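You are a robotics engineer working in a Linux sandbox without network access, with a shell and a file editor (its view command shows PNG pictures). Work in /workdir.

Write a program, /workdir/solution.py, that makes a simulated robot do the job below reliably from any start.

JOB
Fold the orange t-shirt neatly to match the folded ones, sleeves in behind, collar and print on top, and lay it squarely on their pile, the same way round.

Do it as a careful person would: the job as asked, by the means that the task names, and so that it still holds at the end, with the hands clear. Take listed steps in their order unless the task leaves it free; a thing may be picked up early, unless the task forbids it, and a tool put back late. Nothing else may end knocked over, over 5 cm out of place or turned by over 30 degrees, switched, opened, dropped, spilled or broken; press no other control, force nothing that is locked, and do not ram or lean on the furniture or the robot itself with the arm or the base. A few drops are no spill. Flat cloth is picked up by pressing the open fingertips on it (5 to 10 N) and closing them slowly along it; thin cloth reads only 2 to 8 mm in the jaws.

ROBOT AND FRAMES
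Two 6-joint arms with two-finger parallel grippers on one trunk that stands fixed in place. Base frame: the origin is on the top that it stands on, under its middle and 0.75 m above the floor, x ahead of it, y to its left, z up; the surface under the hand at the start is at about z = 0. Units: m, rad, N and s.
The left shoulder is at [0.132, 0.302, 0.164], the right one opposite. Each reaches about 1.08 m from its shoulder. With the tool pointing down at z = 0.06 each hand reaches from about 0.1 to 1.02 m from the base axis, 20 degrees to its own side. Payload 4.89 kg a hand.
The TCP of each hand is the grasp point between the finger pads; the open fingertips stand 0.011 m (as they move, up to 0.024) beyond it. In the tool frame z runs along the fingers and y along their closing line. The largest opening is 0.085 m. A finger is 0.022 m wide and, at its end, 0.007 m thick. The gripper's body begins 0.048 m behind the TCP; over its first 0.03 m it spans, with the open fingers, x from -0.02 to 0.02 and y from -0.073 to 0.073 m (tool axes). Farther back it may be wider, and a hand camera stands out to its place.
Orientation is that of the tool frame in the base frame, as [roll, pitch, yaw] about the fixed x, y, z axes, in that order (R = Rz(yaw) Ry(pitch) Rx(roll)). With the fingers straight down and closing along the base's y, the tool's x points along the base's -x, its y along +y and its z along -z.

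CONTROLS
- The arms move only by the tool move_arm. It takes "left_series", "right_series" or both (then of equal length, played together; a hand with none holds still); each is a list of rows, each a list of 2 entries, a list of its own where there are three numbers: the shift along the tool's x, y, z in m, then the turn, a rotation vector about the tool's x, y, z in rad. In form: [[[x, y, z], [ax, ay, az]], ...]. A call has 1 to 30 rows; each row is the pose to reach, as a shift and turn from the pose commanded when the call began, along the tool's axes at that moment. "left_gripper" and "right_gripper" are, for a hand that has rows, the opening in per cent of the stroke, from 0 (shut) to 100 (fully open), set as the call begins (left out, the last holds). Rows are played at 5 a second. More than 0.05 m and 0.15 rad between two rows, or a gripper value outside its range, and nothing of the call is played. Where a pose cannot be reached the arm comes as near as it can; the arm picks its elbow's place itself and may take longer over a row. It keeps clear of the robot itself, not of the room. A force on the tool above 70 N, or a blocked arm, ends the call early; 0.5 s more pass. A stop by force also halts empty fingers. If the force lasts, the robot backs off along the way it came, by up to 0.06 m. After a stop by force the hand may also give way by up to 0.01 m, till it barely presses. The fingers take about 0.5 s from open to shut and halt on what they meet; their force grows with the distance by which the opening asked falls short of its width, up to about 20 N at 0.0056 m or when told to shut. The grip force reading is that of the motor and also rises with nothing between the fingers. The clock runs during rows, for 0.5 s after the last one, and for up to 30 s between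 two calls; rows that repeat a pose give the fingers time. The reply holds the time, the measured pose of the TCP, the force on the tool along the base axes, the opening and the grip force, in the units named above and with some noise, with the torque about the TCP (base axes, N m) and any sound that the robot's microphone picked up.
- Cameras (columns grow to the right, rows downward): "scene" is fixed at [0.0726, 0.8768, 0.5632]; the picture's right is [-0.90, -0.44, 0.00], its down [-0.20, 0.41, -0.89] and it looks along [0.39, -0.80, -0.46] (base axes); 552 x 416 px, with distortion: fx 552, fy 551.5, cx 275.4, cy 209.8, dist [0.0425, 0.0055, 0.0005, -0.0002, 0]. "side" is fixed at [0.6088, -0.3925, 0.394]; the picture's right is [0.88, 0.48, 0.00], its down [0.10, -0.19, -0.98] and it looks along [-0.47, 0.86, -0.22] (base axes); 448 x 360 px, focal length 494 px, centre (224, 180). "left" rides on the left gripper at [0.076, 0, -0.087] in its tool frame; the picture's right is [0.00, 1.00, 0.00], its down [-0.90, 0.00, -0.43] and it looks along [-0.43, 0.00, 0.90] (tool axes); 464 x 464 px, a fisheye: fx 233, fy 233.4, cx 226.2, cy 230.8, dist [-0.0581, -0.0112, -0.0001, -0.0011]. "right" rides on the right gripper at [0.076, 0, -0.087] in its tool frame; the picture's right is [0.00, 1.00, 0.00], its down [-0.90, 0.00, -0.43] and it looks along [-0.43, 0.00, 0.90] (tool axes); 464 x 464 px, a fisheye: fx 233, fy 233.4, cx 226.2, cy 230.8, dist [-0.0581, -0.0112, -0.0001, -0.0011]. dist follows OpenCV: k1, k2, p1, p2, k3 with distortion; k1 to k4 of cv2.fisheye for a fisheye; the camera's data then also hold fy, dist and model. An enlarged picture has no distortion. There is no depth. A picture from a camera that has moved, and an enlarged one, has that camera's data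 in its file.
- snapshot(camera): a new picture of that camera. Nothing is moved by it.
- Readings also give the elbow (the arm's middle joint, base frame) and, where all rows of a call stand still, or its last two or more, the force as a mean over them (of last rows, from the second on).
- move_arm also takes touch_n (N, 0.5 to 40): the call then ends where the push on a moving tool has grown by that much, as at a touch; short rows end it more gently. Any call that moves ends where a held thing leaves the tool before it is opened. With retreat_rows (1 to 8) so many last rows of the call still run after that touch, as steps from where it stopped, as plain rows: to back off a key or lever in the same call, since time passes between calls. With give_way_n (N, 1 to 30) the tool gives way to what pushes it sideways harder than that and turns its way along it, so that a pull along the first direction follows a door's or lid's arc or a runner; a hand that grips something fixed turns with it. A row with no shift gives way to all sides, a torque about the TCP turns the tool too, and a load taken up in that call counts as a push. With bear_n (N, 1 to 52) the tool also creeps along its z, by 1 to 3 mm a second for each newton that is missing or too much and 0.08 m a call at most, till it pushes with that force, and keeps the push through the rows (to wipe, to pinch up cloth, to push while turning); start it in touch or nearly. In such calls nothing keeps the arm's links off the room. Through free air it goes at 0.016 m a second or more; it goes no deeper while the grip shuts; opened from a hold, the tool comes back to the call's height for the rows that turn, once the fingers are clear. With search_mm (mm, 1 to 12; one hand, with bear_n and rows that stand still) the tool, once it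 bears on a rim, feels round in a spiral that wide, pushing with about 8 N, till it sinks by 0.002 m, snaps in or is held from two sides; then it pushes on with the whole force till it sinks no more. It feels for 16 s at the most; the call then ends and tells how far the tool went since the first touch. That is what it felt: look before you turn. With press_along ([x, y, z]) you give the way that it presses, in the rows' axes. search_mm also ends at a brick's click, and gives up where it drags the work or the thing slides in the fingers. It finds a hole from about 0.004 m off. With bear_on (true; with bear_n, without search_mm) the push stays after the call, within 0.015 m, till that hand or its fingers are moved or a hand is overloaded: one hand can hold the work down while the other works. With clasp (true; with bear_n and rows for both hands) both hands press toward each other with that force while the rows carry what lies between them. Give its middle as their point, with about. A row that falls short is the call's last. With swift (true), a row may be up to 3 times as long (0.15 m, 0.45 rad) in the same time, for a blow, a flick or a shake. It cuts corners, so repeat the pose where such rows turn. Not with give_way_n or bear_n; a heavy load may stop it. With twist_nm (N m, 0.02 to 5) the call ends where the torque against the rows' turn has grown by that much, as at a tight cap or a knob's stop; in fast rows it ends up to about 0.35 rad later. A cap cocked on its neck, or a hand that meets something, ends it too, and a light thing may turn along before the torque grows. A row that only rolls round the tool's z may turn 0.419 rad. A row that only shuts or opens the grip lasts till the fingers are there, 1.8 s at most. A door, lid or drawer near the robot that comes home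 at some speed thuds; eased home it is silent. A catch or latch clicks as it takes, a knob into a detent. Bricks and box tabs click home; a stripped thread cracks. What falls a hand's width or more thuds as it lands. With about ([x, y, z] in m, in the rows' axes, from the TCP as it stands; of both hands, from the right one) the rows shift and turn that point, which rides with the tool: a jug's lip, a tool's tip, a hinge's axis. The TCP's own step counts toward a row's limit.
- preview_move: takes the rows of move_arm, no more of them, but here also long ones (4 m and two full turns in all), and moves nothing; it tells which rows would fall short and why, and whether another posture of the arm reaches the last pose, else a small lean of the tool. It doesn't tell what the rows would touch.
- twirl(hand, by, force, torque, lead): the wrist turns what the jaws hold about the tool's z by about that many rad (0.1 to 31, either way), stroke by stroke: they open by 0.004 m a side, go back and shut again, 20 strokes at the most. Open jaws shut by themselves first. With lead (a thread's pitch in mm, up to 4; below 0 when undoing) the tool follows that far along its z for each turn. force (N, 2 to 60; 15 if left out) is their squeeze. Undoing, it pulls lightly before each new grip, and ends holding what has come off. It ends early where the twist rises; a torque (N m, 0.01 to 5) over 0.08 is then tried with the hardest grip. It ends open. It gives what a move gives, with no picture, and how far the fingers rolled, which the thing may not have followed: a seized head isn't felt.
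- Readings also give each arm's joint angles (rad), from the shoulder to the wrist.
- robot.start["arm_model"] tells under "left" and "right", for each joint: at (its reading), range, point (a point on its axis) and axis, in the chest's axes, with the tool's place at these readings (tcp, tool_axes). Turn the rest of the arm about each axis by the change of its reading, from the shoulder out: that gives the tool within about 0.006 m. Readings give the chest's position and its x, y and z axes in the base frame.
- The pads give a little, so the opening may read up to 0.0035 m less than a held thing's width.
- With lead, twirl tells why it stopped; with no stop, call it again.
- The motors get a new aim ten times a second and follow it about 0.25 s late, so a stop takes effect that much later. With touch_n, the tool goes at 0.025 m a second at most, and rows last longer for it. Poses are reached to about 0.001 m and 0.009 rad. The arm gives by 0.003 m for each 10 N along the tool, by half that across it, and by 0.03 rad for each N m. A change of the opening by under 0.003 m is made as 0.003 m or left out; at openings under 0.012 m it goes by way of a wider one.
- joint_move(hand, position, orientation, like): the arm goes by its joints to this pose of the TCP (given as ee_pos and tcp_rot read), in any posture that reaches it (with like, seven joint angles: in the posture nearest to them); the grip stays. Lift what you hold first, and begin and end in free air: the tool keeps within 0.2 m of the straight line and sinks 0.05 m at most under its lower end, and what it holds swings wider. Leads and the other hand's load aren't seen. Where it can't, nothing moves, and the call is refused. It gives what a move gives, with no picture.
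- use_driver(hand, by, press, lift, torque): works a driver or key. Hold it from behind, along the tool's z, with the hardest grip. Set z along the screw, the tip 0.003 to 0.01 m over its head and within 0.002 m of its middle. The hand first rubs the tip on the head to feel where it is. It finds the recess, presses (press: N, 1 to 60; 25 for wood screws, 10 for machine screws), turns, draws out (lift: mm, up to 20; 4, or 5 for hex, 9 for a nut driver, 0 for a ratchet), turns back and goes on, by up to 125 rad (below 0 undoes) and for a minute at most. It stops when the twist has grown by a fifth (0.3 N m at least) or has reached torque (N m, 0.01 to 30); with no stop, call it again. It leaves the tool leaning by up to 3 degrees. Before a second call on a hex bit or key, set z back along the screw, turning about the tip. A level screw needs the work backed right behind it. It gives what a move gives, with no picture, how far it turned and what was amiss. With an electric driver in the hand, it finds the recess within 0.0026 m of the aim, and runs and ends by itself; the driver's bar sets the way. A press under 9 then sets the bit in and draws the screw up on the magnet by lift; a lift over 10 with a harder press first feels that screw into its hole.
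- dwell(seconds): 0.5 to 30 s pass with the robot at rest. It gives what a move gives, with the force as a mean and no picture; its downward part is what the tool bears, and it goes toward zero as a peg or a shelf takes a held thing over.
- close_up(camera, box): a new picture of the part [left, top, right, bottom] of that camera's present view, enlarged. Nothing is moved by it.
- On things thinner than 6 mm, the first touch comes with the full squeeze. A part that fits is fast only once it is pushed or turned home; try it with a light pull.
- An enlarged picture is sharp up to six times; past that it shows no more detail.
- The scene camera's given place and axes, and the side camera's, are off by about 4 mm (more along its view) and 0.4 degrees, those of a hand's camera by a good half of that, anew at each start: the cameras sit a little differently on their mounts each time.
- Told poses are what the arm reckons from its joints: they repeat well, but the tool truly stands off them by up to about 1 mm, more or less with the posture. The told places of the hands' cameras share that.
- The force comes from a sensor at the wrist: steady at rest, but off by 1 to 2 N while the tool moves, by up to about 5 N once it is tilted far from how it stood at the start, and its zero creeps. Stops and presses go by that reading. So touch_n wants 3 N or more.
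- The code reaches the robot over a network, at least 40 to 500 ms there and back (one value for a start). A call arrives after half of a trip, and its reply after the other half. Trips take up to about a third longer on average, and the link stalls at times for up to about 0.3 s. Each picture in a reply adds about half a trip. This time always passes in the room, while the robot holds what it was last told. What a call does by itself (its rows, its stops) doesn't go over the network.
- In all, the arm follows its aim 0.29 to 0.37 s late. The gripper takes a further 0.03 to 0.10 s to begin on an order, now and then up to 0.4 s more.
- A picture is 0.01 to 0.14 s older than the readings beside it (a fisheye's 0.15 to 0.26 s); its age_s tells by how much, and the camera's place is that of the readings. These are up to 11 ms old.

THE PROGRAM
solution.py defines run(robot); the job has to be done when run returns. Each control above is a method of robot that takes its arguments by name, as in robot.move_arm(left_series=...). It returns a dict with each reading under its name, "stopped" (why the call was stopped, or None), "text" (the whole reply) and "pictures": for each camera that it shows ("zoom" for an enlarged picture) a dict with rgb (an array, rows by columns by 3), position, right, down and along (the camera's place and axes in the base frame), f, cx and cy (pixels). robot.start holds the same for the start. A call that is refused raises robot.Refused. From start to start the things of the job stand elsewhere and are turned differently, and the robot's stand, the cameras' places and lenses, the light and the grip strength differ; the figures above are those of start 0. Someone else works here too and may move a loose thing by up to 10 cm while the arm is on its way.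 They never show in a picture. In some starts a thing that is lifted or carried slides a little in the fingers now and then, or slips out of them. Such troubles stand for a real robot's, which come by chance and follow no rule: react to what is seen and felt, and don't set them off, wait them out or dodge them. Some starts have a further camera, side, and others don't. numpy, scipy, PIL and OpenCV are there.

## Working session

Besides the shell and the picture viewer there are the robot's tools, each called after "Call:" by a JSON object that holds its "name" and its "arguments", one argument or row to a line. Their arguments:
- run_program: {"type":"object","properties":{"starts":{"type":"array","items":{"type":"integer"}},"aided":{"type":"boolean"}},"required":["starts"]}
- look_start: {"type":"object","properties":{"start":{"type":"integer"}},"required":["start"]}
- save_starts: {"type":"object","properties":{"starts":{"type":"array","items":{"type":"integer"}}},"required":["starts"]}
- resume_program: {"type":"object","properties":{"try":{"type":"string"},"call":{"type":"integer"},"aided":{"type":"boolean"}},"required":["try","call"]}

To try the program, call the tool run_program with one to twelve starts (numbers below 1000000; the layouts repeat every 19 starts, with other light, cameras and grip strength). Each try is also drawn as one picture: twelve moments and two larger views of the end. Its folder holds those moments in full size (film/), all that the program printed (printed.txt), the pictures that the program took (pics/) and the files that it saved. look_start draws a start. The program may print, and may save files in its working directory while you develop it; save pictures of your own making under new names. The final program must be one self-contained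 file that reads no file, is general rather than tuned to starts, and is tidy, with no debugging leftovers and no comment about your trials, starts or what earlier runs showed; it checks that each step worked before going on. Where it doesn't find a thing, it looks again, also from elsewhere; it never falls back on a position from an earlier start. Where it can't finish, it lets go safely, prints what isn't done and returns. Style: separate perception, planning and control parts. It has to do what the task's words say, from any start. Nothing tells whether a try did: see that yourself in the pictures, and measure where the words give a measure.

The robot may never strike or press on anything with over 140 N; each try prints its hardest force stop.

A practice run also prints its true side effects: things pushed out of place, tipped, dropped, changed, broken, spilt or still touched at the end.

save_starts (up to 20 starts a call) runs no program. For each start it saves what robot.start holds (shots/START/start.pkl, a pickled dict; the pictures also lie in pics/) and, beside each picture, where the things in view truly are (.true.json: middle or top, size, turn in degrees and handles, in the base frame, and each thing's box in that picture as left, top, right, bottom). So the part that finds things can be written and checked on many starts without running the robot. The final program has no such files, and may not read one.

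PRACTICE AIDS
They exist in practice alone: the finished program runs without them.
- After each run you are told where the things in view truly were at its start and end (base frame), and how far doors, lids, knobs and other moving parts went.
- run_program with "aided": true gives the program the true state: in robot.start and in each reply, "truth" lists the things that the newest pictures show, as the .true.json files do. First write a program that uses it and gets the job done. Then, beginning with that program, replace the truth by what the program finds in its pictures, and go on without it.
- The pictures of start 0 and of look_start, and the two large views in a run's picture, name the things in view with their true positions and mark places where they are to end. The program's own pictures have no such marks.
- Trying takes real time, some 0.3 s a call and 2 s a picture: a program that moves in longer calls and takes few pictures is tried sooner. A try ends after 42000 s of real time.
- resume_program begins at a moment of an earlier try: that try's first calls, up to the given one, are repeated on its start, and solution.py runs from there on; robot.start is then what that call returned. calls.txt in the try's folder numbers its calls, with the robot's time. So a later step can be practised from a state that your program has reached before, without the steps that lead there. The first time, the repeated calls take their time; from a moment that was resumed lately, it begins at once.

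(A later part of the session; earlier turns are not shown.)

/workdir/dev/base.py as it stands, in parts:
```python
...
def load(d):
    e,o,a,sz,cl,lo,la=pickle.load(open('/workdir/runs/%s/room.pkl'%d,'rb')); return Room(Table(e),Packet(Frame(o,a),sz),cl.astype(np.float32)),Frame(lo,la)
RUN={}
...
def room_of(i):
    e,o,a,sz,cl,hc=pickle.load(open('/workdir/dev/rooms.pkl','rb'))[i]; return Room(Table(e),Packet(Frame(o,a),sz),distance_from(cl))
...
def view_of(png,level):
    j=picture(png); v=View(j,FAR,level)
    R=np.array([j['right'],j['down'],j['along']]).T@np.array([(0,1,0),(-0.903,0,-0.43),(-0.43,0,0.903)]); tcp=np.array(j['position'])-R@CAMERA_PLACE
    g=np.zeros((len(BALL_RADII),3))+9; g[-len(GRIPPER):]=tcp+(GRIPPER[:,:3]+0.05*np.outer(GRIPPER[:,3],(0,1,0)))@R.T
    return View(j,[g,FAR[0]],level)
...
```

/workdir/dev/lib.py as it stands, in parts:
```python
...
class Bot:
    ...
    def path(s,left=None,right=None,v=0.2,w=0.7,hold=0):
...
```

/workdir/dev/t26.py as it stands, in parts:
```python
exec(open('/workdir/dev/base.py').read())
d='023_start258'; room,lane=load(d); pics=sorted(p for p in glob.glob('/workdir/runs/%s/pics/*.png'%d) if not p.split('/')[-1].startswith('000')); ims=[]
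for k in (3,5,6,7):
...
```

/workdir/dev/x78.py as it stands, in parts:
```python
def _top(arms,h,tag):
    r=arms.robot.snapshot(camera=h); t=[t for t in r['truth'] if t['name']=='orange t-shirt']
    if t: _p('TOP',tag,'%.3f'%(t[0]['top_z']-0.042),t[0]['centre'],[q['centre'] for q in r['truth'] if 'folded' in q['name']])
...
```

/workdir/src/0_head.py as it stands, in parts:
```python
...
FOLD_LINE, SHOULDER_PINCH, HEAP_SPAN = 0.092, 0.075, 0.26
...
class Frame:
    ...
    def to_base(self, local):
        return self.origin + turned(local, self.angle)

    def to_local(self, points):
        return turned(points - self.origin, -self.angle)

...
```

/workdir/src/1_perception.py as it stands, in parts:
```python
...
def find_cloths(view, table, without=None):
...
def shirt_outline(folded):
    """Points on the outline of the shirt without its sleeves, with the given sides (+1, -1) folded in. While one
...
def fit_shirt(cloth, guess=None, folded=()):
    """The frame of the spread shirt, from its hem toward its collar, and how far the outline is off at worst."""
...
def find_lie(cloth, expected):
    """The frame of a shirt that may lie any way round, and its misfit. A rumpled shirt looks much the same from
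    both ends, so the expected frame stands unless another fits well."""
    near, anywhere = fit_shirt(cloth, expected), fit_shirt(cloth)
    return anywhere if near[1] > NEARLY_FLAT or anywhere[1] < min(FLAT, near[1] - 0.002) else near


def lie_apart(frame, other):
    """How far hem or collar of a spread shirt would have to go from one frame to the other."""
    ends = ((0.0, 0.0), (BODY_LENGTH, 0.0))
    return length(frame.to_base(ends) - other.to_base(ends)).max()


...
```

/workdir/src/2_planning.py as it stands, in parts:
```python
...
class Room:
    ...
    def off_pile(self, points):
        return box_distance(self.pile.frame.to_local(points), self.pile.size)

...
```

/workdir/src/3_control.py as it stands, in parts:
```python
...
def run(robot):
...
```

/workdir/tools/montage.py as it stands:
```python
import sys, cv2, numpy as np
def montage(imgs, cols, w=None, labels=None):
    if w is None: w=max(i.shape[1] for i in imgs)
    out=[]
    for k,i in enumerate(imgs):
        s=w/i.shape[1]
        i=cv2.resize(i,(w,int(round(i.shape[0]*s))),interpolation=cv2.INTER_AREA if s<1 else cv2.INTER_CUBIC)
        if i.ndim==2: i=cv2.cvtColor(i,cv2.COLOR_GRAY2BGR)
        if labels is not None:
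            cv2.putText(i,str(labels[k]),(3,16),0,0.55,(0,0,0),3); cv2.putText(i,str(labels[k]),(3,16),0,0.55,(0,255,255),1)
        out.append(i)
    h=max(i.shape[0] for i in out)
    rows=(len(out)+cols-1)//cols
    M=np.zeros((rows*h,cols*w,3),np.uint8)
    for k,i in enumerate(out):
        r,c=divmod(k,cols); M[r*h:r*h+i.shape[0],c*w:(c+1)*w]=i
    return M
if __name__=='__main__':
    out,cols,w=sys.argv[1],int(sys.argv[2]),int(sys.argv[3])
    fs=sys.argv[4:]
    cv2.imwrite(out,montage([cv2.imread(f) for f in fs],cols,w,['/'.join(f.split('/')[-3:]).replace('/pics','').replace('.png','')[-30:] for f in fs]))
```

```bash
cd /workdir; ls runs/046_start1008 runs/046_start1008/pics runs/046_start1008/film; head -c 3000 runs/046_start1008/calls.txt; cat tools/judge.py; ls tools dev
```

```text
runs/046_start1008:
calls.txt
film
film.png
pics
printed.txt
solution.py

runs/046_start1008/film:
00_0s.png
01_50s.png
02_64s.png
03_84s.png
04_100s.png
05_116s.png
06_131s.png
07_147s.png
08_164s.png
09_201s.png
10_226s.png
11_238s.png

runs/046_start1008/pics:
000_left.json
000_left.png
000_right.json
000_right.png
000_scene.json
000_scene.png
000_side.json
000_side.png
002_left.json
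002_left.png
003_right.json
003_right.png
005_right.json
005_right.png
008_left.json
008_left.png
010_right.json
010_right.png
013_right.json
013_right.png
024_right.json
024_right.png
027_right.json
027_right.png
039_left.json
039_left.png
042_right.json
042_right.png
053_right.json
053_right.png
055_left.json
055_left.png
064_right.json
064_right.png
066_left.json
066_left.png
075_right.json
075_right.png
077_right.json
077_right.png
086_right.json
086_right.png
088_right.json
088_right.png
091_right.json
091_right.png
097_right.json
097_right.png
099_right.json
099_right.png
105_right.json
105_right.png
119_right.json
119_right.png
1 2.1 s move_arm
2 2.2 s snapshot
3 2.4 s snapshot
4 4.8 s move_arm
5 4.9 s snapshot
6 9.3 s move_arm
7 9.4 s snapshot
8 14.3 s move_arm
9 14.3 s snapshot
10 49.8 s move_arm
11 50.0 s snapshot
12 51.3 s move_arm
13 57.0 s move_arm
14 63.7 s move_arm
15 65.6 s move_arm
16 67.0 s move_arm
17 68.3 s move_arm
18 71.1 s move_arm
19 71.2 s snapshot
20 77.3 s move_arm
21 77.4 s snapshot
22 78.9 s move_arm
23 80.4 s move_arm
24 83.5 s move_arm
25 86.3 s move_arm
26 91.3 s move_arm
27 92.5 s move_arm
28 93.8 s move_arm
29 99.6 s move_arm
30 99.7 s snapshot
31 105.3 s move_arm
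32 105.3 s snapshot
33 106.9 s move_arm
34 107.8 s move_arm
35 109.3 s move_arm
36 116.0 s move_arm
37 118.5 s move_arm
38 119.6 s move_arm
39 120.9 s move_arm
40 123.7 s move_arm
41 123.8 s snapshot
42 128.2 s move_arm
43 128.2 s snapshot
44 129.8 s move_arm
45 131.3 s move_arm
46 134.2 s move_arm
47 135.3 s move_arm
48 136.6 s move_arm
49 139.4 s move_arm
50 139.4 s snapshot
51 143.6 s move_arm
52 143.7 s snapshot
53 145.3 s move_arm
54 146.8 s move_arm
55 149.7 s move_arm
56 150.8 s move_arm
57 152.0 s move_arm
58 155.3 s move_arm
59 155.3 s snapshot
60 160.8 s move_arm
61 160.9 s snapshot
62 162.4 s move_arm
63 163.9 s move_arm
64 168.2 s move_arm
65 169.5 s move_arm
66 170.8 s move_arm
67 173.6 s move_arm
68 173.6 s snapshot
69 180.3 s move_arm
70 180.3 s snapshot
71 188.7 s move_arm
72 188.8 s snapshot
73 190.3 s move_arm
74 191.8 s move_arm
75 198.5 s move_arm
76 201.4 s move_arm
77 201.5 s snapshot
78 203.2 s move_arm
79 203.2 s snapshot
80 204.9 s move_arm
81 206.2 s move_arm
82 207.7 s move_arm
83 212.4 s move_arm
84 212.5 s snapshot
85 217.7 s move_arm
86 219.6 s move_arm
87 221.9 s move_arm
88 223.6 s move_arm
89 225.9 s move_arm
90 228.0 s move_arm
91 230.5 s move_arm
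92 232.3 s move_arm
93 234.8 s move_arm
94 235.9 s move_arm
95 237.9 s move_arm
96 237.9 s snapshot
# judge.py batch px : last picture of each run in the frame of the true top shirt of the pile (dev/ends/BATCH.txt: start, pile x y turn, shirt x y, neck x y)
exec(open('/workdir/dev/base.py').read())
b,w=sys.argv[1],int(sys.argv[2]); ims=[]; BOX=np.array([0.229,0.189]); HALF=0.16
for l in open('/workdir/dev/ends/%s.txt'%b):
    s,*v=l.split(); v=np.array(v,float); F=Frame(v[:2],np.radians(v[2]+90)); d='/workdir/runs/%s_start%s'%(b,s)
    png=sorted(glob.glob(d+'/pics/*.png'))[-1]; table=room_of(int(s)%19).table
    c=min(find_cloths(view_of(png,0.05),table),key=lambda c:length(c.centre-F.origin)); O=F.to_local(c.outline)
    lo,hi=O.min(0),O.max(0); body=O[np.abs(O[:,0])<0.085]; L,R=(np.polyfit(*body[sg*body[:,1]>0.05].T,1) for sg in (1,-1))
    stick=max((sg*(body[sg*body[:,1]>0.05,1]-np.polyval(k,body[sg*body[:,1]>0.05,0]))).max() for sg,k in ((1,L),(-1,R)))
    edges=np.array([hi[0]-BOX[0]/2,hi[1]-BOX[1]/2,-lo[0]-BOX[0]/2,-lo[1]-BOX[1]/2]); neck=F.to_local(v[5:7])
    print(s,'L%-2d'%(int(s)%19),'beyond edges collar/left/fold/right',edges,'size diff',hi-lo-BOX,'turn %.0f'%np.degrees((L[0]+R[0])/2),'bulge %.3f'%stick,'centre',F.to_local(v[3:5]),'neck y %.3f (off own middle %.3f)'%(neck[1],neck[1]-np.polyval((L+R)/2,0.08)))
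    im=_top.top(png,F.origin,HALF,0.05,w,F.angle); h=BOX/2*w/HALF/2
    cv2.rectangle(im,(int(w/2-h[1]),int(w/2-h[0])),(int(w/2+h[1]),int(w/2+h[0])),(255,255,0),1); cv2.putText(im,s,(3,14),0,0.5,(0,255,255),1); ims.append(im)
cv2.imwrite('/workdir/viz/a.png',montage(ims,4,w))
dev:
__pycache__
_par.py
arm.py
b24.py
base.py
cal.py
cal2.py
e11.py
e14.py
e30.py
e31.py
e33.py
e36.py
e37.py
e39.py
e47.py
e48.py
e54.py
e56.py
e61.py
e63.py
e67.py
ed.py
ends
flats.pkl
lib.py
mock.py
mockall.sh
rooms.pkl
solution_v1.py
survey.py
t1.py
t10.py
t11.py
t12.py
t13.py
t14.py
t15.py
t16.py
t17.py
t18.py
t2.py
t20.py
t21.py
t22.py
t23.py
t24.py
t25.py
t26.py
t27.py
t28.py
t29.py
t3.py
t30.py
t31.py
t32.py
t34.py
t35.py
t38.py
t39.py
t4.py
t40.py
t41.py
t42.py
t43.py
t44.py
t45.py
t46.py
t49.py
t5.py
t52.py
t53.py
t55.py
t57.py
t58.py
t6.py
t7.py
t70.py
t71.py
t74.py
t75.py
t76.py
t79.py
t8.py
t80.py
t81.py
t82.py
t83.py
t84.py
t85.py
t86.py
t9.py
tows.pkl
v1.py
v2.py
v3.py
v4.py
wrap.py
x50.py
x51.py
x59.py
x60.py
x62.py
x64.py
x65.py
x66.py
x72.py
x73.py
x77.py
x78.py
x_dump.py
x_par.py

tools:
__pycache__
big.py
cam.py
exp.sh
fin.py
frames.py
hem.py
judge.py
last
lg.sh
montage.py
pick.py
score.py
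seq.py
sheet.py
steps.sh
top.py
tow.py
watch.py
xs.py
```

```bash
cd /workdir; cat dev/base.py; cat tools/seq.py; cat tools/top.py; cat build.sh; cat dev/wrap.py | head -80
```

```text
import sys,pickle,re,time,glob,os
sys.path.insert(0,'/workdir/tools')
for _f in sorted(glob.glob('/workdir/src/[0-3]_*.py')): exec(open(_f).read())
from montage import montage
np.set_printoptions(precision=3,suppress=True,linewidth=170)
def load(d):
    e,o,a,sz,cl,lo,la=pickle.load(open('/workdir/runs/%s/room.pkl'%d,'rb')); return Room(Table(e),Packet(Frame(o,a),sz),cl.astype(np.float32)),Frame(lo,la)
RUN={}
for _d in sorted(glob.glob('/workdir/runs/0*_start*/room.pkl')):
    _d=_d.split('/')[-2]
    if _d[:3]>='018': RUN[int(_d.split('start')[1])%19]=_d
def room_of(i):
    e,o,a,sz,cl,hc=pickle.load(open('/workdir/dev/rooms.pkl','rb'))[i]; return Room(Table(e),Packet(Frame(o,a),sz),distance_from(cl))
poses={'left':np.array([0.36,0.36,0.42,0,0,0]),'right':np.array([0.3,0.04,0.42,0,0,0])}
def why(c,table,lim=0.018):
    B={h:arm_balls(h,p) for h,p in c.paths.items()}; out=[]
    for h,(b,sl) in B.items():
        arm=b[:,ARM_BALLS]; R=BALL_RADII[ARM_BALLS]
        for n,g in (('post',post_gap(arm)-BERTH_RADII[ARM_BALLS]),('win',table.window_gap(arm)-R),('slack',sl[:,None]),('own',ball_gap(b[:,WRIST_BALLS],BERTH_RADII[WRIST_BALLS]+0.007,b[:,NEAR_BALLS],BERTH_RADII[NEAR_BALLS])[:,None])):
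            k,j=np.unravel_index(g.argmin(),g.shape)
            if g.min()<lim: out.append('%s %s %.3f k%d/%d b%d'%(h[0],n,g.min(),k,len(g),j+7))
    if len(B)==2:
        d=length(B['left'][0][:,:,None]-B['right'][0][:,None])-BERTH_RADII[:,None]-BERTH_RADII
        if d.min()<lim: out.append('apart %.3f k%d b%d b%d'%(d.min(),*np.unravel_index(d.argmin(),d.shape)))
    return out
def packets(d):
    return [(lambda v:Packet(Frame(np.array(v[0]),np.radians(v[1])),np.array(v[2])))(eval(l[7:])) for l in open('/workdir/runs/%s/log.txt'%d) if l.startswith('PACKET (')]
def truths(d):
    return [dict(c=np.array(eval(m[1])),own=np.array(eval(m[2])),neck=np.array(eval(m[3])),top=float(m[5])) for m in re.finditer(r'TRUTH c (\[.*?\]) own (\[\[.*?\]\]) neck (\[.*?\]) open (\S+) top (\S+)',open('/workdir/runs/%s/log.txt'%d).read())]
import json, top as _top
def picture(png):
    j=json.load(open(png[:-4]+'.json')); j['rgb']=cv2.imread(png)[:,:,::-1]; return j
FAR=[np.full((len(BALL_RADII),3),9.0)]*2
def view_of(png,level):
    j=picture(png); v=View(j,FAR,level)
    R=np.array([j['right'],j['down'],j['along']]).T@np.array([(0,1,0),(-0.903,0,-0.43),(-0.43,0,0.903)]); tcp=np.array(j['position'])-R@CAMERA_PLACE
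    g=np.zeros((len(BALL_RADII),3))+9; g[-len(GRIPPER):]=tcp+(GRIPPER[:,:3]+0.05*np.outer(GRIPPER[:,3],(0,1,0)))@R.T
    return View(j,[g,FAR[0]],level)
def cloth_of(d,f,level,without=True):
    room,lane=load(d); v=view_of(f['png'],level); cs=find_cloths(v,room.table,room.pile if without else None)
    return (min(cs,key=lambda c:length(c.centre-f['c'])) if cs else None),v,room,lane
# seq.py px cols run:first:last ... : top-down crops in the lane's direction, as a grid -> viz/a.png
import sys,re,cv2,numpy as np
sys.path.insert(0,'/workdir/tools')
from top import top,founds,montage
w,cols=int(sys.argv[1]),int(sys.argv[2]); ims=[]
for a in sys.argv[3:]:
    d,sel=a.split(':'); d='/workdir/runs/'+d; L=open(d+'/log.txt').read(); m=re.search(r'LANE \[(.*?), (.*?)\] (\S+)',L); ang=np.radians(float(m[3]))
    want=[v for p in sel.split(',') for v in range(int(p.split('-')[0]),int(p.split('-')[-1])+1)]
    for f in founds(d):
        if f['v'] not in want: continue
        half=max(0.17,f['span']/2+0.02); im=top(f['png'],f['c'],half,f['z'],w,ang)
        nxt=L.split('FOUND v%02d'%f['v'])[1].split('FOUND')[0]; st=re.search(r'STEP plan_(\w+)',nxt)
        for h,x,y in re.findall(r' ([lr]) \[(\S+), (\S+)\] yaw',nxt):
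            p=np.array([float(x),float(y)])-f['c']; u,v=p@(np.cos(ang),np.sin(ang)),p@(-np.sin(ang),np.cos(ang))
            cv2.circle(im,(int(w/2-v/half*w/2),int(w/2-u/half*w/2)),4,(255,0,255) if h=='l' else (255,0,0),-1)
        cv2.putText(im,'%s v%d %s'%(d.split('start')[-1],f['v'],st[1][:6] if st else ''),(3,14),0,0.5,(0,255,255),1); ims.append(im)
cv2.imwrite('/workdir/viz/a.png',montage(ims,cols,w))
# top.py px first last dirs... : high resolution top-down crops of the pictures behind the FOUND lines -> viz/a.png
import sys,re,json,glob,cv2,numpy as np
sys.path.insert(0,'/workdir/tools')
from montage import montage
def top(png,c,half,z,n=420,ang=0.0):
    j=json.load(open(png[:-4]+'.json'))
    im=cv2.imread(png); u=np.linspace(half,-half,n); A,B=np.meshgrid(u,u,indexing='ij')
    X=c[0]+A*np.cos(ang)-B*np.sin(ang); Y=c[1]+A*np.sin(ang)+B*np.cos(ang)
    P=np.dstack([X,Y,np.full_like(X,z)])-np.array(j['position'])
    x,y,zz=P@np.array(j['right']),P@np.array(j['down']),P@np.array(j['along'])
    r=np.hypot(x,y)+1e-9; a=np.arctan2(r,zz); s=a*np.polyval([*j.get('dist',[0,0,0,0])[::-1],1.0],a**2)/r
    if j.get('model')!='fisheye': s=1/zz
    return cv2.remap(im,(j['cx']+j['f']*s*x).astype(np.float32),(j['cy']+j.get('fy',j['f'])*s*y).astype(np.float32),cv2.INTER_CUBIC)
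def founds(d):
    L=list(open(d+'/log.txt')); res=[]
    pics=sorted(p for p in glob.glob(d+'/pics/*.png') if not p.split('/')[-1].startswith('000'))
    snaps=[int(l.split()[0]) for l in open(d+'/calls.txt') if 'snapshot' in l or 'close_up' in l]
    off=0
    m=re.search(r'RESUMED (\d+)',''.join(L))
    if m: off=int(m[1])
    m=re.search(r'CALLS (\d+)',''.join(L))
    if m: off=max(int(l.split()[0]) for l in open(d+'/calls.txt') if l[:1].isdigit())-int(m[1])
    snaps=snaps[len(snaps)-len(pics):]
    for i,l in enumerate(L):
        m=re.match(r'FOUND v(\d+) #(\d+) c=\[(.*?), (.*?)\] area=(\S+) span=(\S+)',l)
        if m and int(m[2])+off in snaps:
            ang=0.0; z=0.005
            for x in L[i+1:i+6]:
                if x.startswith('FOUND'): break
                f=re.match(r'FIT .*\] (\S+) misfit (\S+)',x)
                if f and float(f[2])<0.04: ang=np.radians(float(f[1]))
                f=re.match(r'PACKET \(\[.*?\], (\S+),',x)
                if f: ang=np.radians(float(f[1]))
                f=re.match(r'TRUTH c \[.*?, .*?, (.*?)\]',x)
                if f: z=float(f[1])
            res.append(dict(v=int(m[1]),png=pics[snaps.index(int(m[2])+off)],c=(float(m[3]),float(m[4])),span=float(m[6]),ang=ang,z=z,call=int(m[2])+off))
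    return res
if __name__=='__main__':
    w,a,b=map(int,sys.argv[1:4]); rows=[]
    for d in sys.argv[4:]:
        F=founds(d); F=F[a:b] if b else F[a:]; row=[]
        for f in F:
            im=top(f['png'],f['c'],max(0.16,f['span']/2+0.02),f['z'],w,f['ang'])
            cv2.putText(im,'%s v%d #%d'%(d.split('start')[-1],f['v'],f['call']),(3,14),0,0.5,(0,255,255),1); row.append(im)
        rows.append(row)
    n=max(map(len,rows)); ims=[]
    for r in rows: ims+=r+[np.zeros((w,w,3),np.uint8)]*(n-len(r))
    cv2.imwrite('/workdir/viz/a.png',montage(ims,n,w))
#!/bin/bash
# usage: build.sh [dev [extra file]]
cd /workdir; cat src/[0-9]_*.py > solution.py
[ "$1" = dev ] && cat dev/wrap.py $2 >> solution.py
python -c "import ast;ast.parse(open('solution.py').read())"; wc -l solution.py


# ---- development wrapper ----
import os as _os, sys as _sys, time as _time, pickle as _pickle, traceback as _tb, functools as _ft
_log=None; _n=[0]; _truth=[None]; _marks=[]; _imgs=[]; _job=[None]; _t=[0.0]
def _p(*a): print(*a,file=_log,flush=True)
def _r(x,n=3): return np.round(np.asarray(x,float),n).tolist()
class _Proxy:
    def __init__(s,r): s._r=r; s.start=r.start; s.Refused=r.Refused
    def __getattr__(s,name):
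        f=getattr(s._r,name)
        def g(**k):
            t=_time.time(); _n[0]+=1
            try: r=f(**k)
            except Exception as e: _p('#%d REFUSED'%_n[0],name,e); raise
            if r.get('truth') is not None: _truth[0]=r['truth']
            if 't' in r: _t[0]=r['t']
            if name=='move_arm':
                hs=[h for h in HANDS if h+'_series' in k]
                extra=[l[:260] for l in r['text'].split('\n') if not l.startswith(('t:','left_','right_','chest')) and 'joints allow' not in l and not l.startswith(('stops so far','hardest press')) and l!=r['stopped']]
                _p('  #%d t=%.1f (%.0fs) n=%d'%(_n[0],r['t'],_time.time()-t,len(k[hs[0]+'_series'])),*['%s=%s'%(a,v if isinstance(v,bool) else round(v,1)) for a,v in k.items() if 'series' not in a and a!='right_gripper' or a=='right_gripper' and len(hs)==1],
                   *['%s %s o=%.4f F=%s'%(h[0],_r(r[h+'_ee_pos']),r[h+'_opening'],r[h+'_force']) for h in hs],'STOP '+r['stopped'][:110] if r['stopped'] else '',*['NOTE '+e for e in extra if e.strip()])
            return r
        return g
def _tr():
    for t in _truth[0] or []:
        if t['name']=='orange t-shirt': _p('TRUTH c',t['centre'],'own',t.get('own_corners'),'neck',t.get('neck'),'open',t.get('lies_open'),'top',t.get('top_z'))
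        elif 'folded' in t['name']: _p('PILE',{k:v for k,v in t.items() if k in('centre','top_z','turn','neck','corners')})
def _px(p): return tuple(int(round(v)) for v in (np.asarray(p)-MAP_CORNER)/CELL)
def _save():
    if not _imgs: return
    im,c,label,k=_imgs[-1]; im=im.transpose(1,0,2)[::-1,::-1]; x,y=_px(c); R,C=MAP_CELLS-1-x,MAP_CELLS-1-y; r=160
    im=np.pad(im,((r,r),(r,r),(0,0)))[R:R+2*r,C:C+2*r].copy(); cv2.putText(im,'%s #%d'%(label,k),(3,14),0,0.5,(0,255,255),1)
    cv2.imwrite('v%02d.png'%len(_imgs),im)
def _mark(P,col,rad=1):
    if _imgs:
        for p in np.atleast_2d(P): cv2.circle(_imgs[-1][0],_px(p),rad,col,-1)
        _save()
def _wrap(owner,name,after=None,before=None):
    f=getattr(owner,name) if not isinstance(owner,dict) else owner[name]
    @_ft.wraps(f)
    def g(*a,**k):
        if before: before(*a,**k)
        t=_time.process_time()
        try: r=f(*a,**k)
        except Trouble as e: _p('TROUBLE in',name,':',e); raise
        if after: after(r,_time.process_time()-t,*a,**k)
        return r
    if isinstance(owner,dict): owner[name]=g
    else: setattr(owner,name,g)
_G=globals(); _views={}
def _after_cloths(r,dt,view,*a,**k):
    for c in r: _views[id(c)]=view
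    while len(_views)>5: _views.pop(next(iter(_views)))
def _after_find(c,dt,*a,**k):
    v=_views[id(c)]; im=v.rgb[:,:,::-1].astype(np.uint8).copy(); im[~v.seen]=im[~v.seen]//2+np.uint8([60,0,0])
    for p in c.outline[::3]: im[_px(p)[::-1]]=(0,255,0)
    _imgs.append((im,c.centre,_os.getcwd().split('start')[-1],_n[0])); _save()
    _p('FOUND v%02d #%d c=%s area=%.3f span=%.3f unseen=%.2f white=%d'%(len(_imgs),_n[0],_r(c.centre),c.area,c.span,c.unseen,len(c.white))); _tr()
    j=_job[0]
    if j.room is not None: _pickle.dump((j.table.edges,j.room.pile.frame.origin,j.room.pile.frame.angle,j.room.pile.size,np.minimum(j.room.clutter,9).astype(np.float16),j.lane.origin,j.lane.angle),open('room.pkl','wb'))
def _after_fit(r,dt,cloth,guess=None,folded=()):
    _p('FIT',folded,_r(r[0].origin),round(np.degrees(r[0].angle),1),'misfit %.3f'%r[1])
    if r[1]<0.05: _mark(r[0].to_base(shirt_outline(folded)),(255,255,0),0)
def _after_packet(r,dt,*a,**k):
    _p('PACKET',r and (_r(r.frame.origin),round(float(np.degrees(r.frame.angle)),1),_r(r.size)))
    if r: _mark(r.corners(),(255,255,0),2)
def _after_carry(r,dt,*a):
    move,c=r; _p('STEP',getattr(move,'name','?'),'after #%d t=%.0f'%(_n[0],_t[0]))
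    _p('CARRY cost %.1f gap %.3f cpu %.1f'%(c.cost,c.gap,dt),*['%s %s yaw %.0f lean %s'%(h[0],_r(p[1,:2]),np.degrees(p[1,3]),_r(p[1,4:],2)) for h,p in c.paths.items()])
    for h,p in c.paths.items(): _mark(p[1,:2],(255,0,255) if h=='left' else (255,0,0),3)
_wrap(_G,'find_cloths',_after_cloths); _wrap(Job,'find',_after_find); _wrap(_G,'fit_shirt',_after_fit); _wrap(_G,'fit_packet',_after_packet); _wrap(_G,'plan_carry',_after_carry)
_wrap(_G,'find_table',lambda r,dt,*a:_p('TABLE',['%.0f:%.3f%s'%(np.degrees(heading(n)),d,'w'*w) for n,d,w in r.edges]))
_wrap(_G,'plan_lane',lambda r,dt,*a:_p('LANE',_r(r.origin),round(np.degrees(r.angle))))
_wrap(_G,'plan_view',lambda r,dt,*a:_p('  view',r[0],_r(r[1][r[0]],2),'cpu %.1f'%dt))
_wrap(_G,'plan_transit',lambda r,dt,*a:dt>0.3 and _p('  transit cpu %.1f'%dt))
_wrap(_G,'has_moved',lambda r,dt,*a:r and _p('MOVED?'))
for _name in ('plan_draw_out','plan_corner_lift','plan_hem_lift','plan_side_fold','plan_half_fold','plan_tow','plan_smoothing','plan_tuck'):
    _wrap(_G,_name,after=(lambda nm:lambda r,*a,**k:setattr(r,'name',nm))(_name))
_wrap(_G,'worst_overhang',lambda r,dt,c,pile:_p('OVER %.3f side %d at'%(r[0],r[2]),_r(pile.frame.to_local(r[1]))))
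```

View /workdir/runs/046_start1008/film.png

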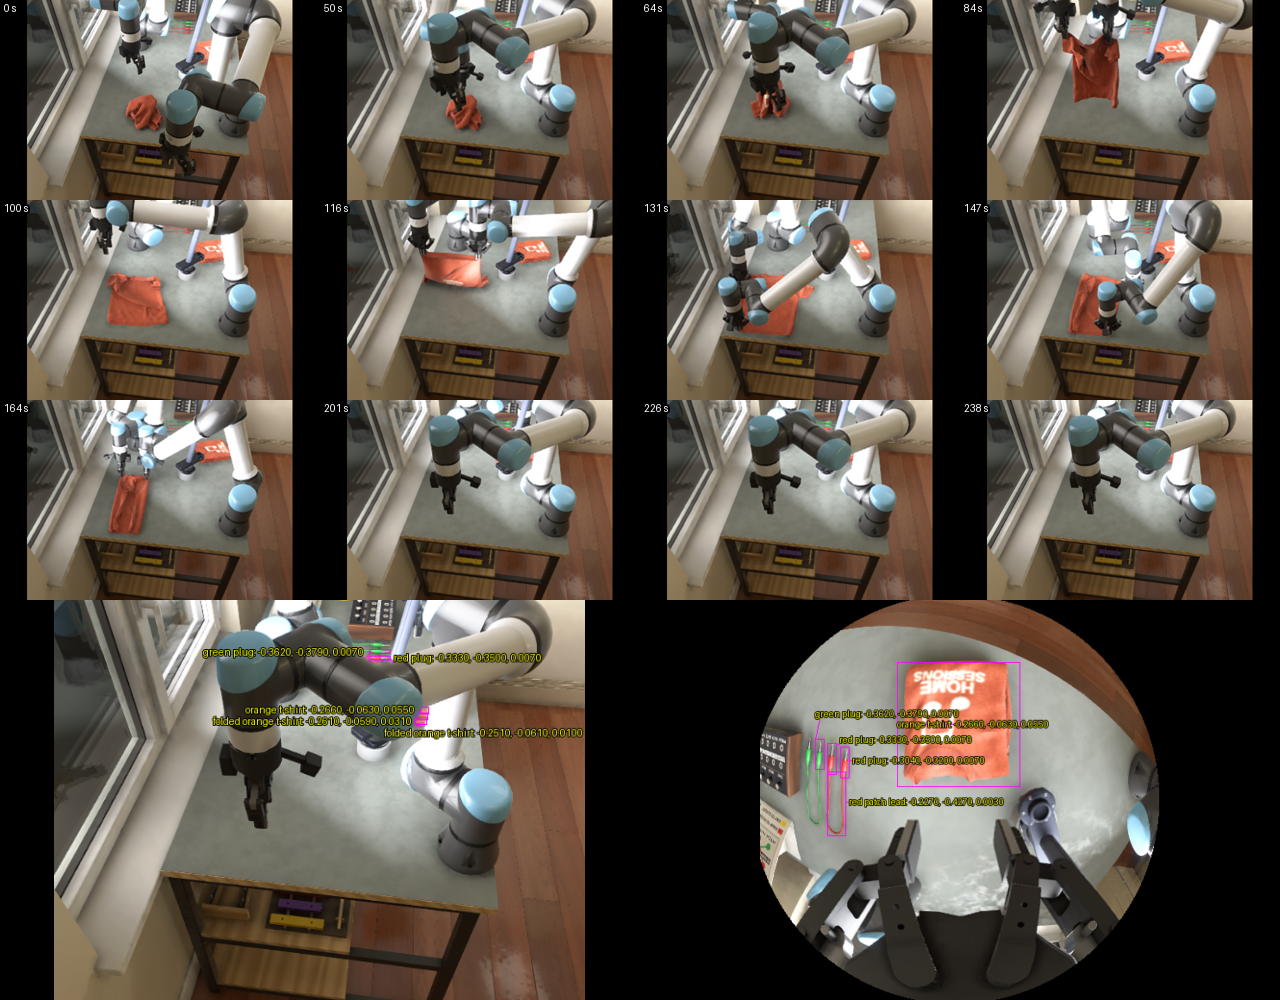

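```bash
cd /workdir; export OMP_NUM_THREADS=1 OPENBLAS_NUM_THREADS=1; cat > tools/cleanseq.py <<'EOF'
# cleanseq.py px cols run[:first:last] ... : top-down crops of the high pictures of a run without log -> viz/a.png
exec(open('/workdir/dev/base.py').read())
w,cols=int(sys.argv[1]),int(sys.argv[2]); ims=[]
for a in sys.argv[3:]:
    d,*sel=a.split(':'); s=int(d.split('start')[1]); room=room_of(s%19); lane=load(RUN[s%19])[1]; row=[]
    for png in sorted(glob.glob('/workdir/runs/%s/pics/*.png'%d)):
        n=os.path.basename(png)
        if n.startswith('000') or int(n[:3])<11: continue
        j=json.load(open(png[:-4]+'.json'))
        if j['position'][2]<0.3: continue
        cs=find_cloths(view_of(png,0.004),room.table,room.pile) or find_cloths(view_of(png,0.05),room.table)
        if not cs: continue
        c=max(cs,key=lambda c:c.area); on=room.off_pile(c.centre)<0.02
        im=_top.top(png,c.centre,max(0.16,c.span/2+0.02),0.05 if on else 0.005,w,room.pile.frame.angle if on else lane.angle)
        cv2.putText(im,'%d %s'%(s,n[:5]),(3,14),0,0.5,(0,255,255),1); row.append(im)
    ims+=row[int(sel[0]):(int(sel[1]) if len(sel)>1 else None)] if sel else row
cv2.imwrite('/workdir/viz/a.png',montage(ims,cols,w))
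EOF
python tools/cleanseq.py 380 4 046_start1008
```

```text
(no output)
```

View /workdir/viz/a.png

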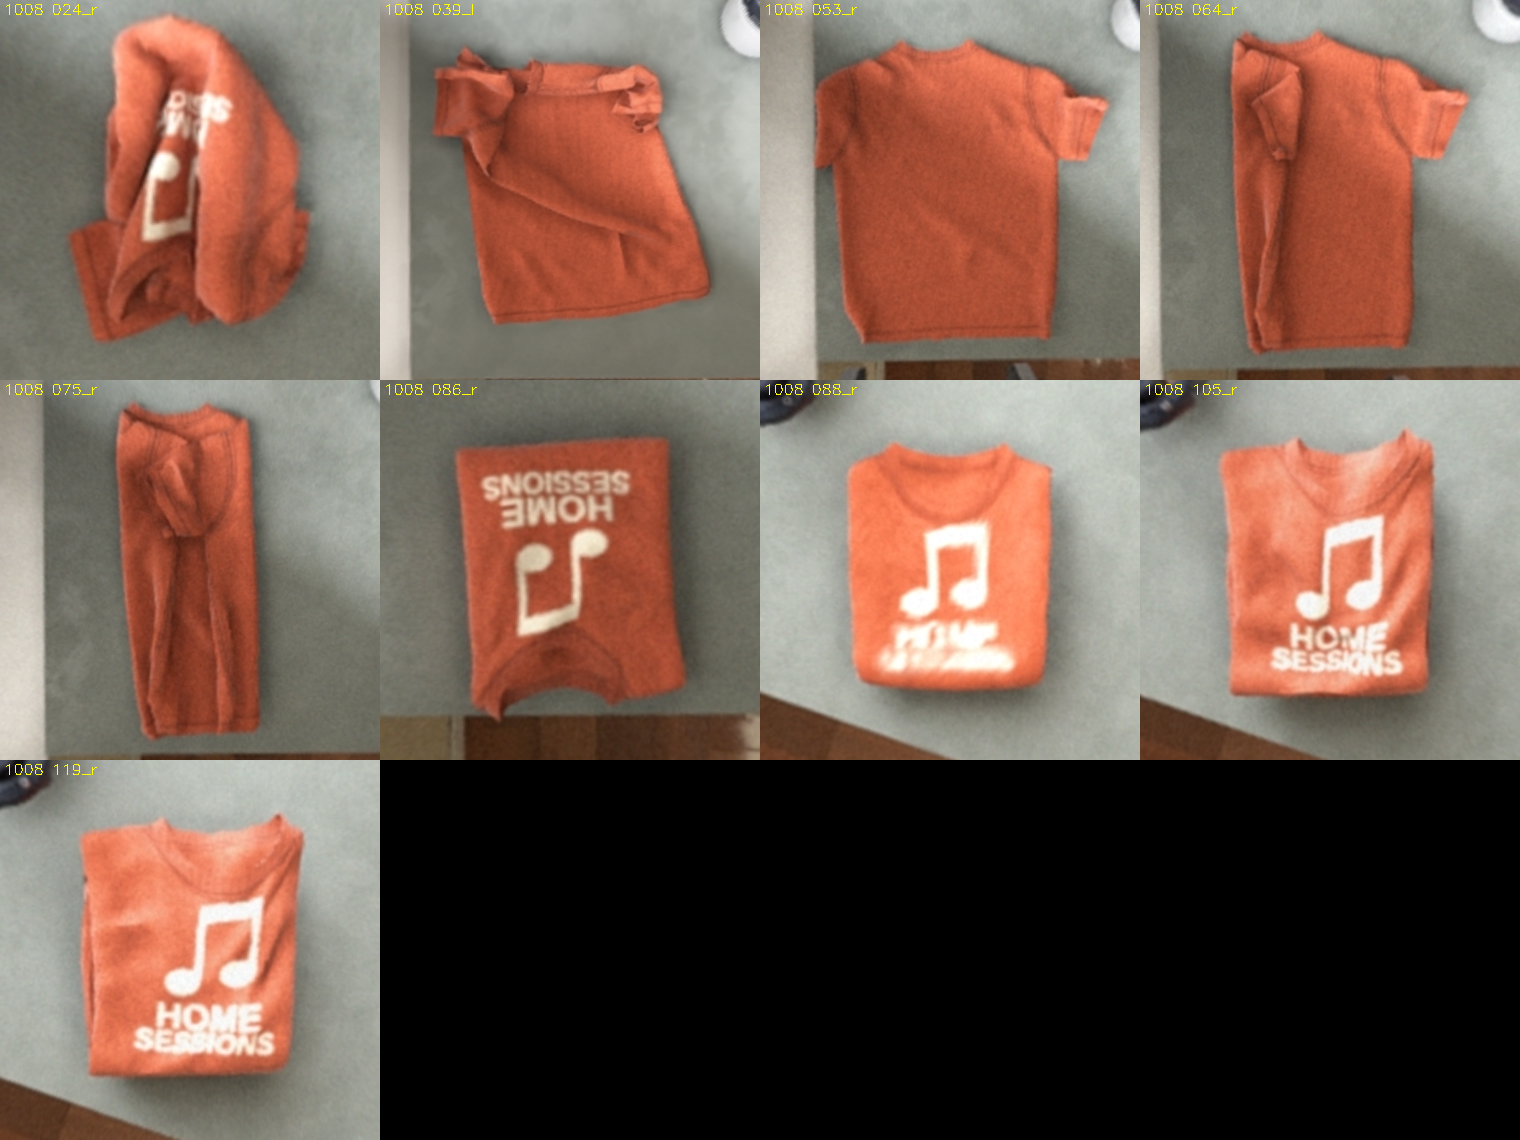

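```bash
cd /workdir; export OMP_NUM_THREADS=1 OPENBLAS_NUM_THREADS=1; cat > dev/t90.py <<'EOF'
# overlay of fitted frames on the flat shirt and after each side fold
exec(open('/workdir/dev/base.py').read())
w=int(sys.argv[1]); ims=[]
for d in sys.argv[2:]:
    s=int(d.split('start')[1]); room=room_of(s%19); lane=load(RUN[s%19])[1]; seq=[]
    for png in sorted(glob.glob('/workdir/runs/%s/pics/*.png'%d)):
        n=os.path.basename(png)
        if n.startswith('000') or int(n[:3])<11: continue
        j=json.load(open(png[:-4]+'.json'))
        if j['position'][2]<0.3: continue
        cs=find_cloths(view_of(png,0.004),room.table,room.pile)
        if cs: seq.append((png,max(cs,key=lambda c:c.area)))
    k=max(i for i,(p,c) in enumerate(seq) if c.area>0.125)
    frame,mis=find_lie(seq[k][1],lane); first=frame
    for i,folded in enumerate(((),(1,),(1,-1))):
        png,c=seq[k+i]; seen,mis=fit_shirt(c,frame,folded)
        half=0.27; C=first.to_base((0.215,0)); im=_top.top(png,C,half,0.004,w,first.angle)
        px=lambda P:[(int(round(w/2-v/half*w/2)),int(round(w/2-(u-0.215)/half*w/2))) for u,v in first.to_local(P)]
        for a in (-FOLD_LINE,0,FOLD_LINE): cv2.line(im,*px(first.to_base([(-0.02,a),(0.46,a)])),(255,255,0),1)
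        for p in px(seen.to_base(shirt_outline(folded))): cv2.circle(im,p,1,(0,255,0),-1)
        cv2.putText(im,'%d %s mis %.3f apart %.3f'%(s,os.path.basename(png)[:5],mis,lie_apart(seen,first)),(3,14),0,0.5,(0,255,255),1); ims.append(im)
cv2.imwrite('/workdir/viz/a.png',montage(ims,3,w))
EOF
python dev/t90.py 500 046_start1008 046_start1005
```

```text
(no output)
```

View /workdir/viz/a.png

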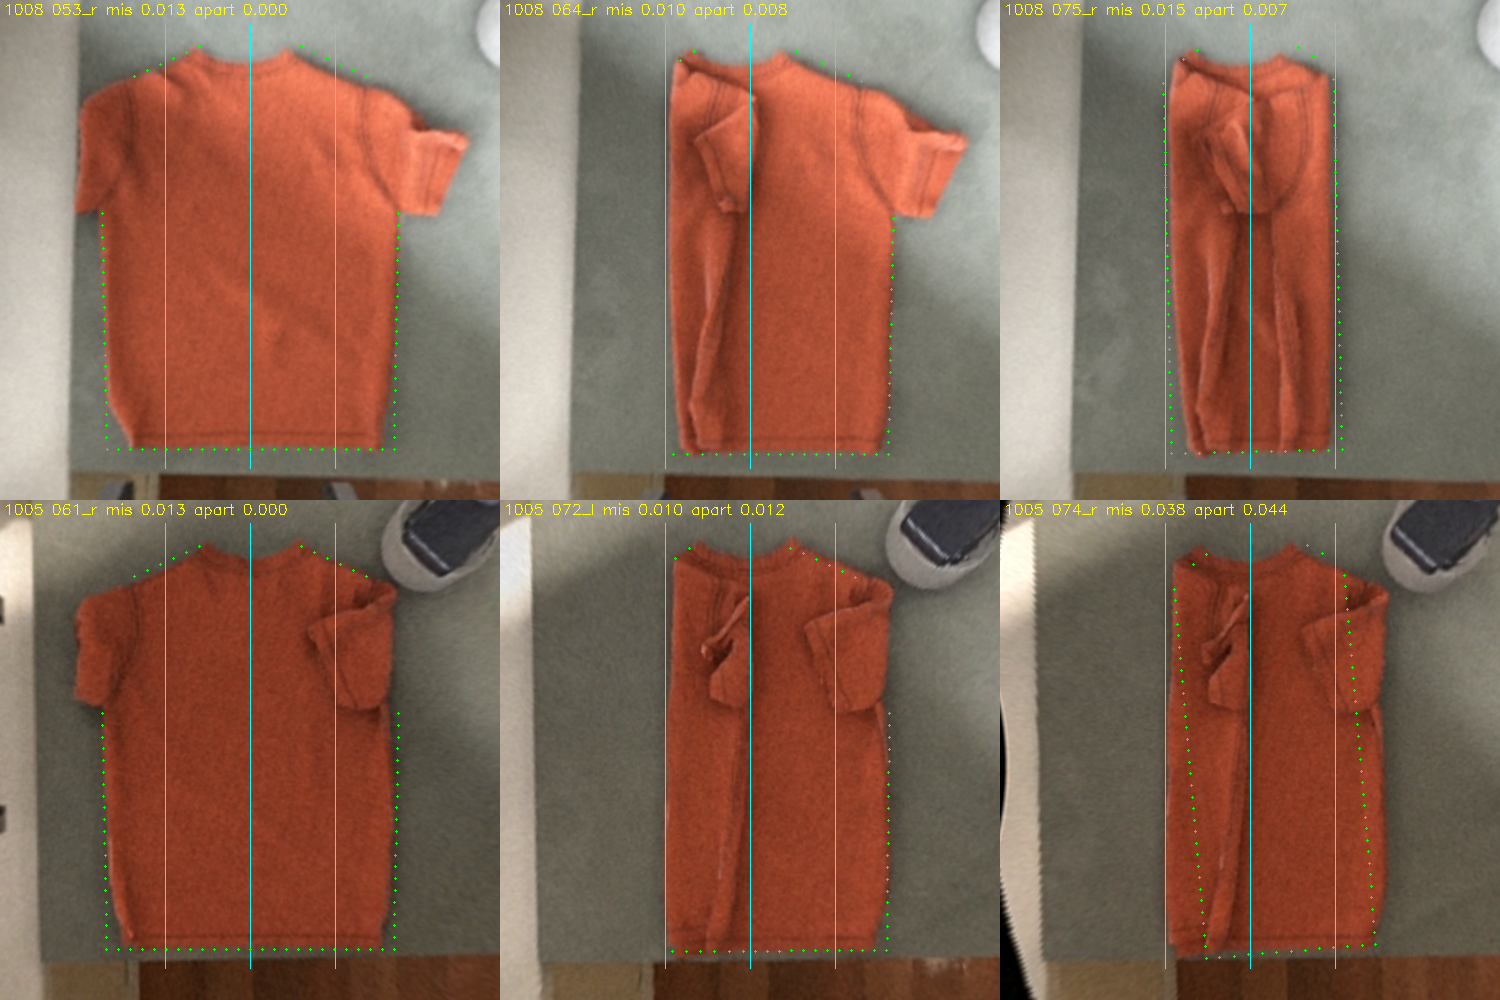

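```bash
cd /workdir; export OMP_NUM_THREADS=1 OPENBLAS_NUM_THREADS=1; nproc; ls runs | cut -c1-3 | uniq -c | tail -12; cat > dev/t91.py <<'EOF'
# collect flat / one fold / two folds / packet cloths of a run
exec(open('/workdir/dev/base.py').read())
from multiprocessing import Pool
def job(d):
    s=int(d.split('start')[1]); room=room_of(s%19); lane=load(RUN[s%19])[1]; seq=[]
    for png in sorted(glob.glob('/workdir/runs/%s/pics/*.png'%d)):
        n=os.path.basename(png)
        if n.startswith('000') or int(n[:3])<11: continue
        j=json.load(open(png[:-4]+'.json'))
        if j['position'][2]<0.3: continue
        cs=find_cloths(view_of(png,0.004),room.table,room.pile)
        if cs:
            c=max(cs,key=lambda c:c.area); seq.append(dict(png=png,outline=c.outline,area=c.area,centre=c.centre,unseen=c.unseen,white=c.white,mask=np.packbits(c.mask)))
    return d,seq
ds=[os.path.basename(p) for b in sys.argv[1:] for p in sorted(glob.glob('/workdir/runs/%s_start*'%b))]
with Pool(4) as p: R=dict(p.map(job,ds))
pickle.dump(R,open('/workdir/dev/seqs.pkl','wb'))
for d,seq in R.items(): print(d,' '.join('%.3f'%c['area'] for c in seq))
EOF
time python dev/t91.py 042 043 044 045 046
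```

```text
1
      1 035
     12 036
      1 037
      1 038
      1 039
      1 040
      1 041
      1 042
      1 043
      1 044
     12 045
     12 046
042_start339 
043_start339 
044_start339 
045_start342 0.048 0.098 0.139 0.110 0.077 0.041 0.018
045_start344 0.043 0.094 0.119 0.136 0.106 0.075 0.039
045_start345 0.034 0.053 0.094 0.145 0.107 0.076 0.041 0.040 0.039 0.030
045_start349 0.042 0.089 0.099 0.134 0.105 0.076 0.041
045_start350 0.043 0.090 0.135 0.106 0.074 0.038 0.038 0.037 0.037
045_start353 0.053 0.093 0.140 0.106 0.072 0.040 0.038
045_start354 0.040 0.052 0.096 0.136 0.107 0.078 0.042
045_start355 0.039 0.047 0.105 0.133 0.101 0.074 0.040 0.038
045_start356 0.050 0.090 0.142 0.108 0.073 0.039 0.039
045_start357 0.041 0.091 0.148 0.105 0.073 0.042 0.041 0.040 0.028
045_start358 0.038 0.048 0.081 0.128 0.097 0.075 0.039 0.039 0.053 0.101 0.127 0.131 0.103 0.077 0.040 0.032 0.041
045_start359 0.048 0.094 0.093 0.093 0.145 0.145 0.145 0.108 0.073 0.036
046_start1000 0.040 0.047 0.082 0.139 0.108 0.071 0.036
046_start1001 0.039 0.049 0.086 0.140 0.106 0.075 0.039 0.037
046_start1002 0.044 0.080 0.134 0.103 0.069 0.037 0.036
046_start1003 0.053 0.098 0.132 0.102 0.075 0.040 0.037 0.037 0.037
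046_start1004 0.038 0.048 0.095 0.140 0.104 0.072 0.039 0.026
046_start1005 0.051 0.097 0.094 0.132 0.132 0.132 0.101 0.098 0.076 0.037
046_start1006 0.052 0.100 0.146 0.111 0.077 0.041
046_start1007 0.046 0.088 0.145 0.108 0.073 0.039 0.019
046_start1008 0.046 0.105 0.138 0.105 0.072 0.038
046_start1009 0.015 0.044 0.097 0.139 0.111 0.074 0.038
046_start1010 0.038 0.053 0.097 0.140 0.107 0.072 0.039 0.038 0.038
046_start1011 0.043 0.052 0.097 0.142 0.108 0.076 0.039 0.037
real	1m15.393s
user	2m16.964s
sys	0m6.841s
```

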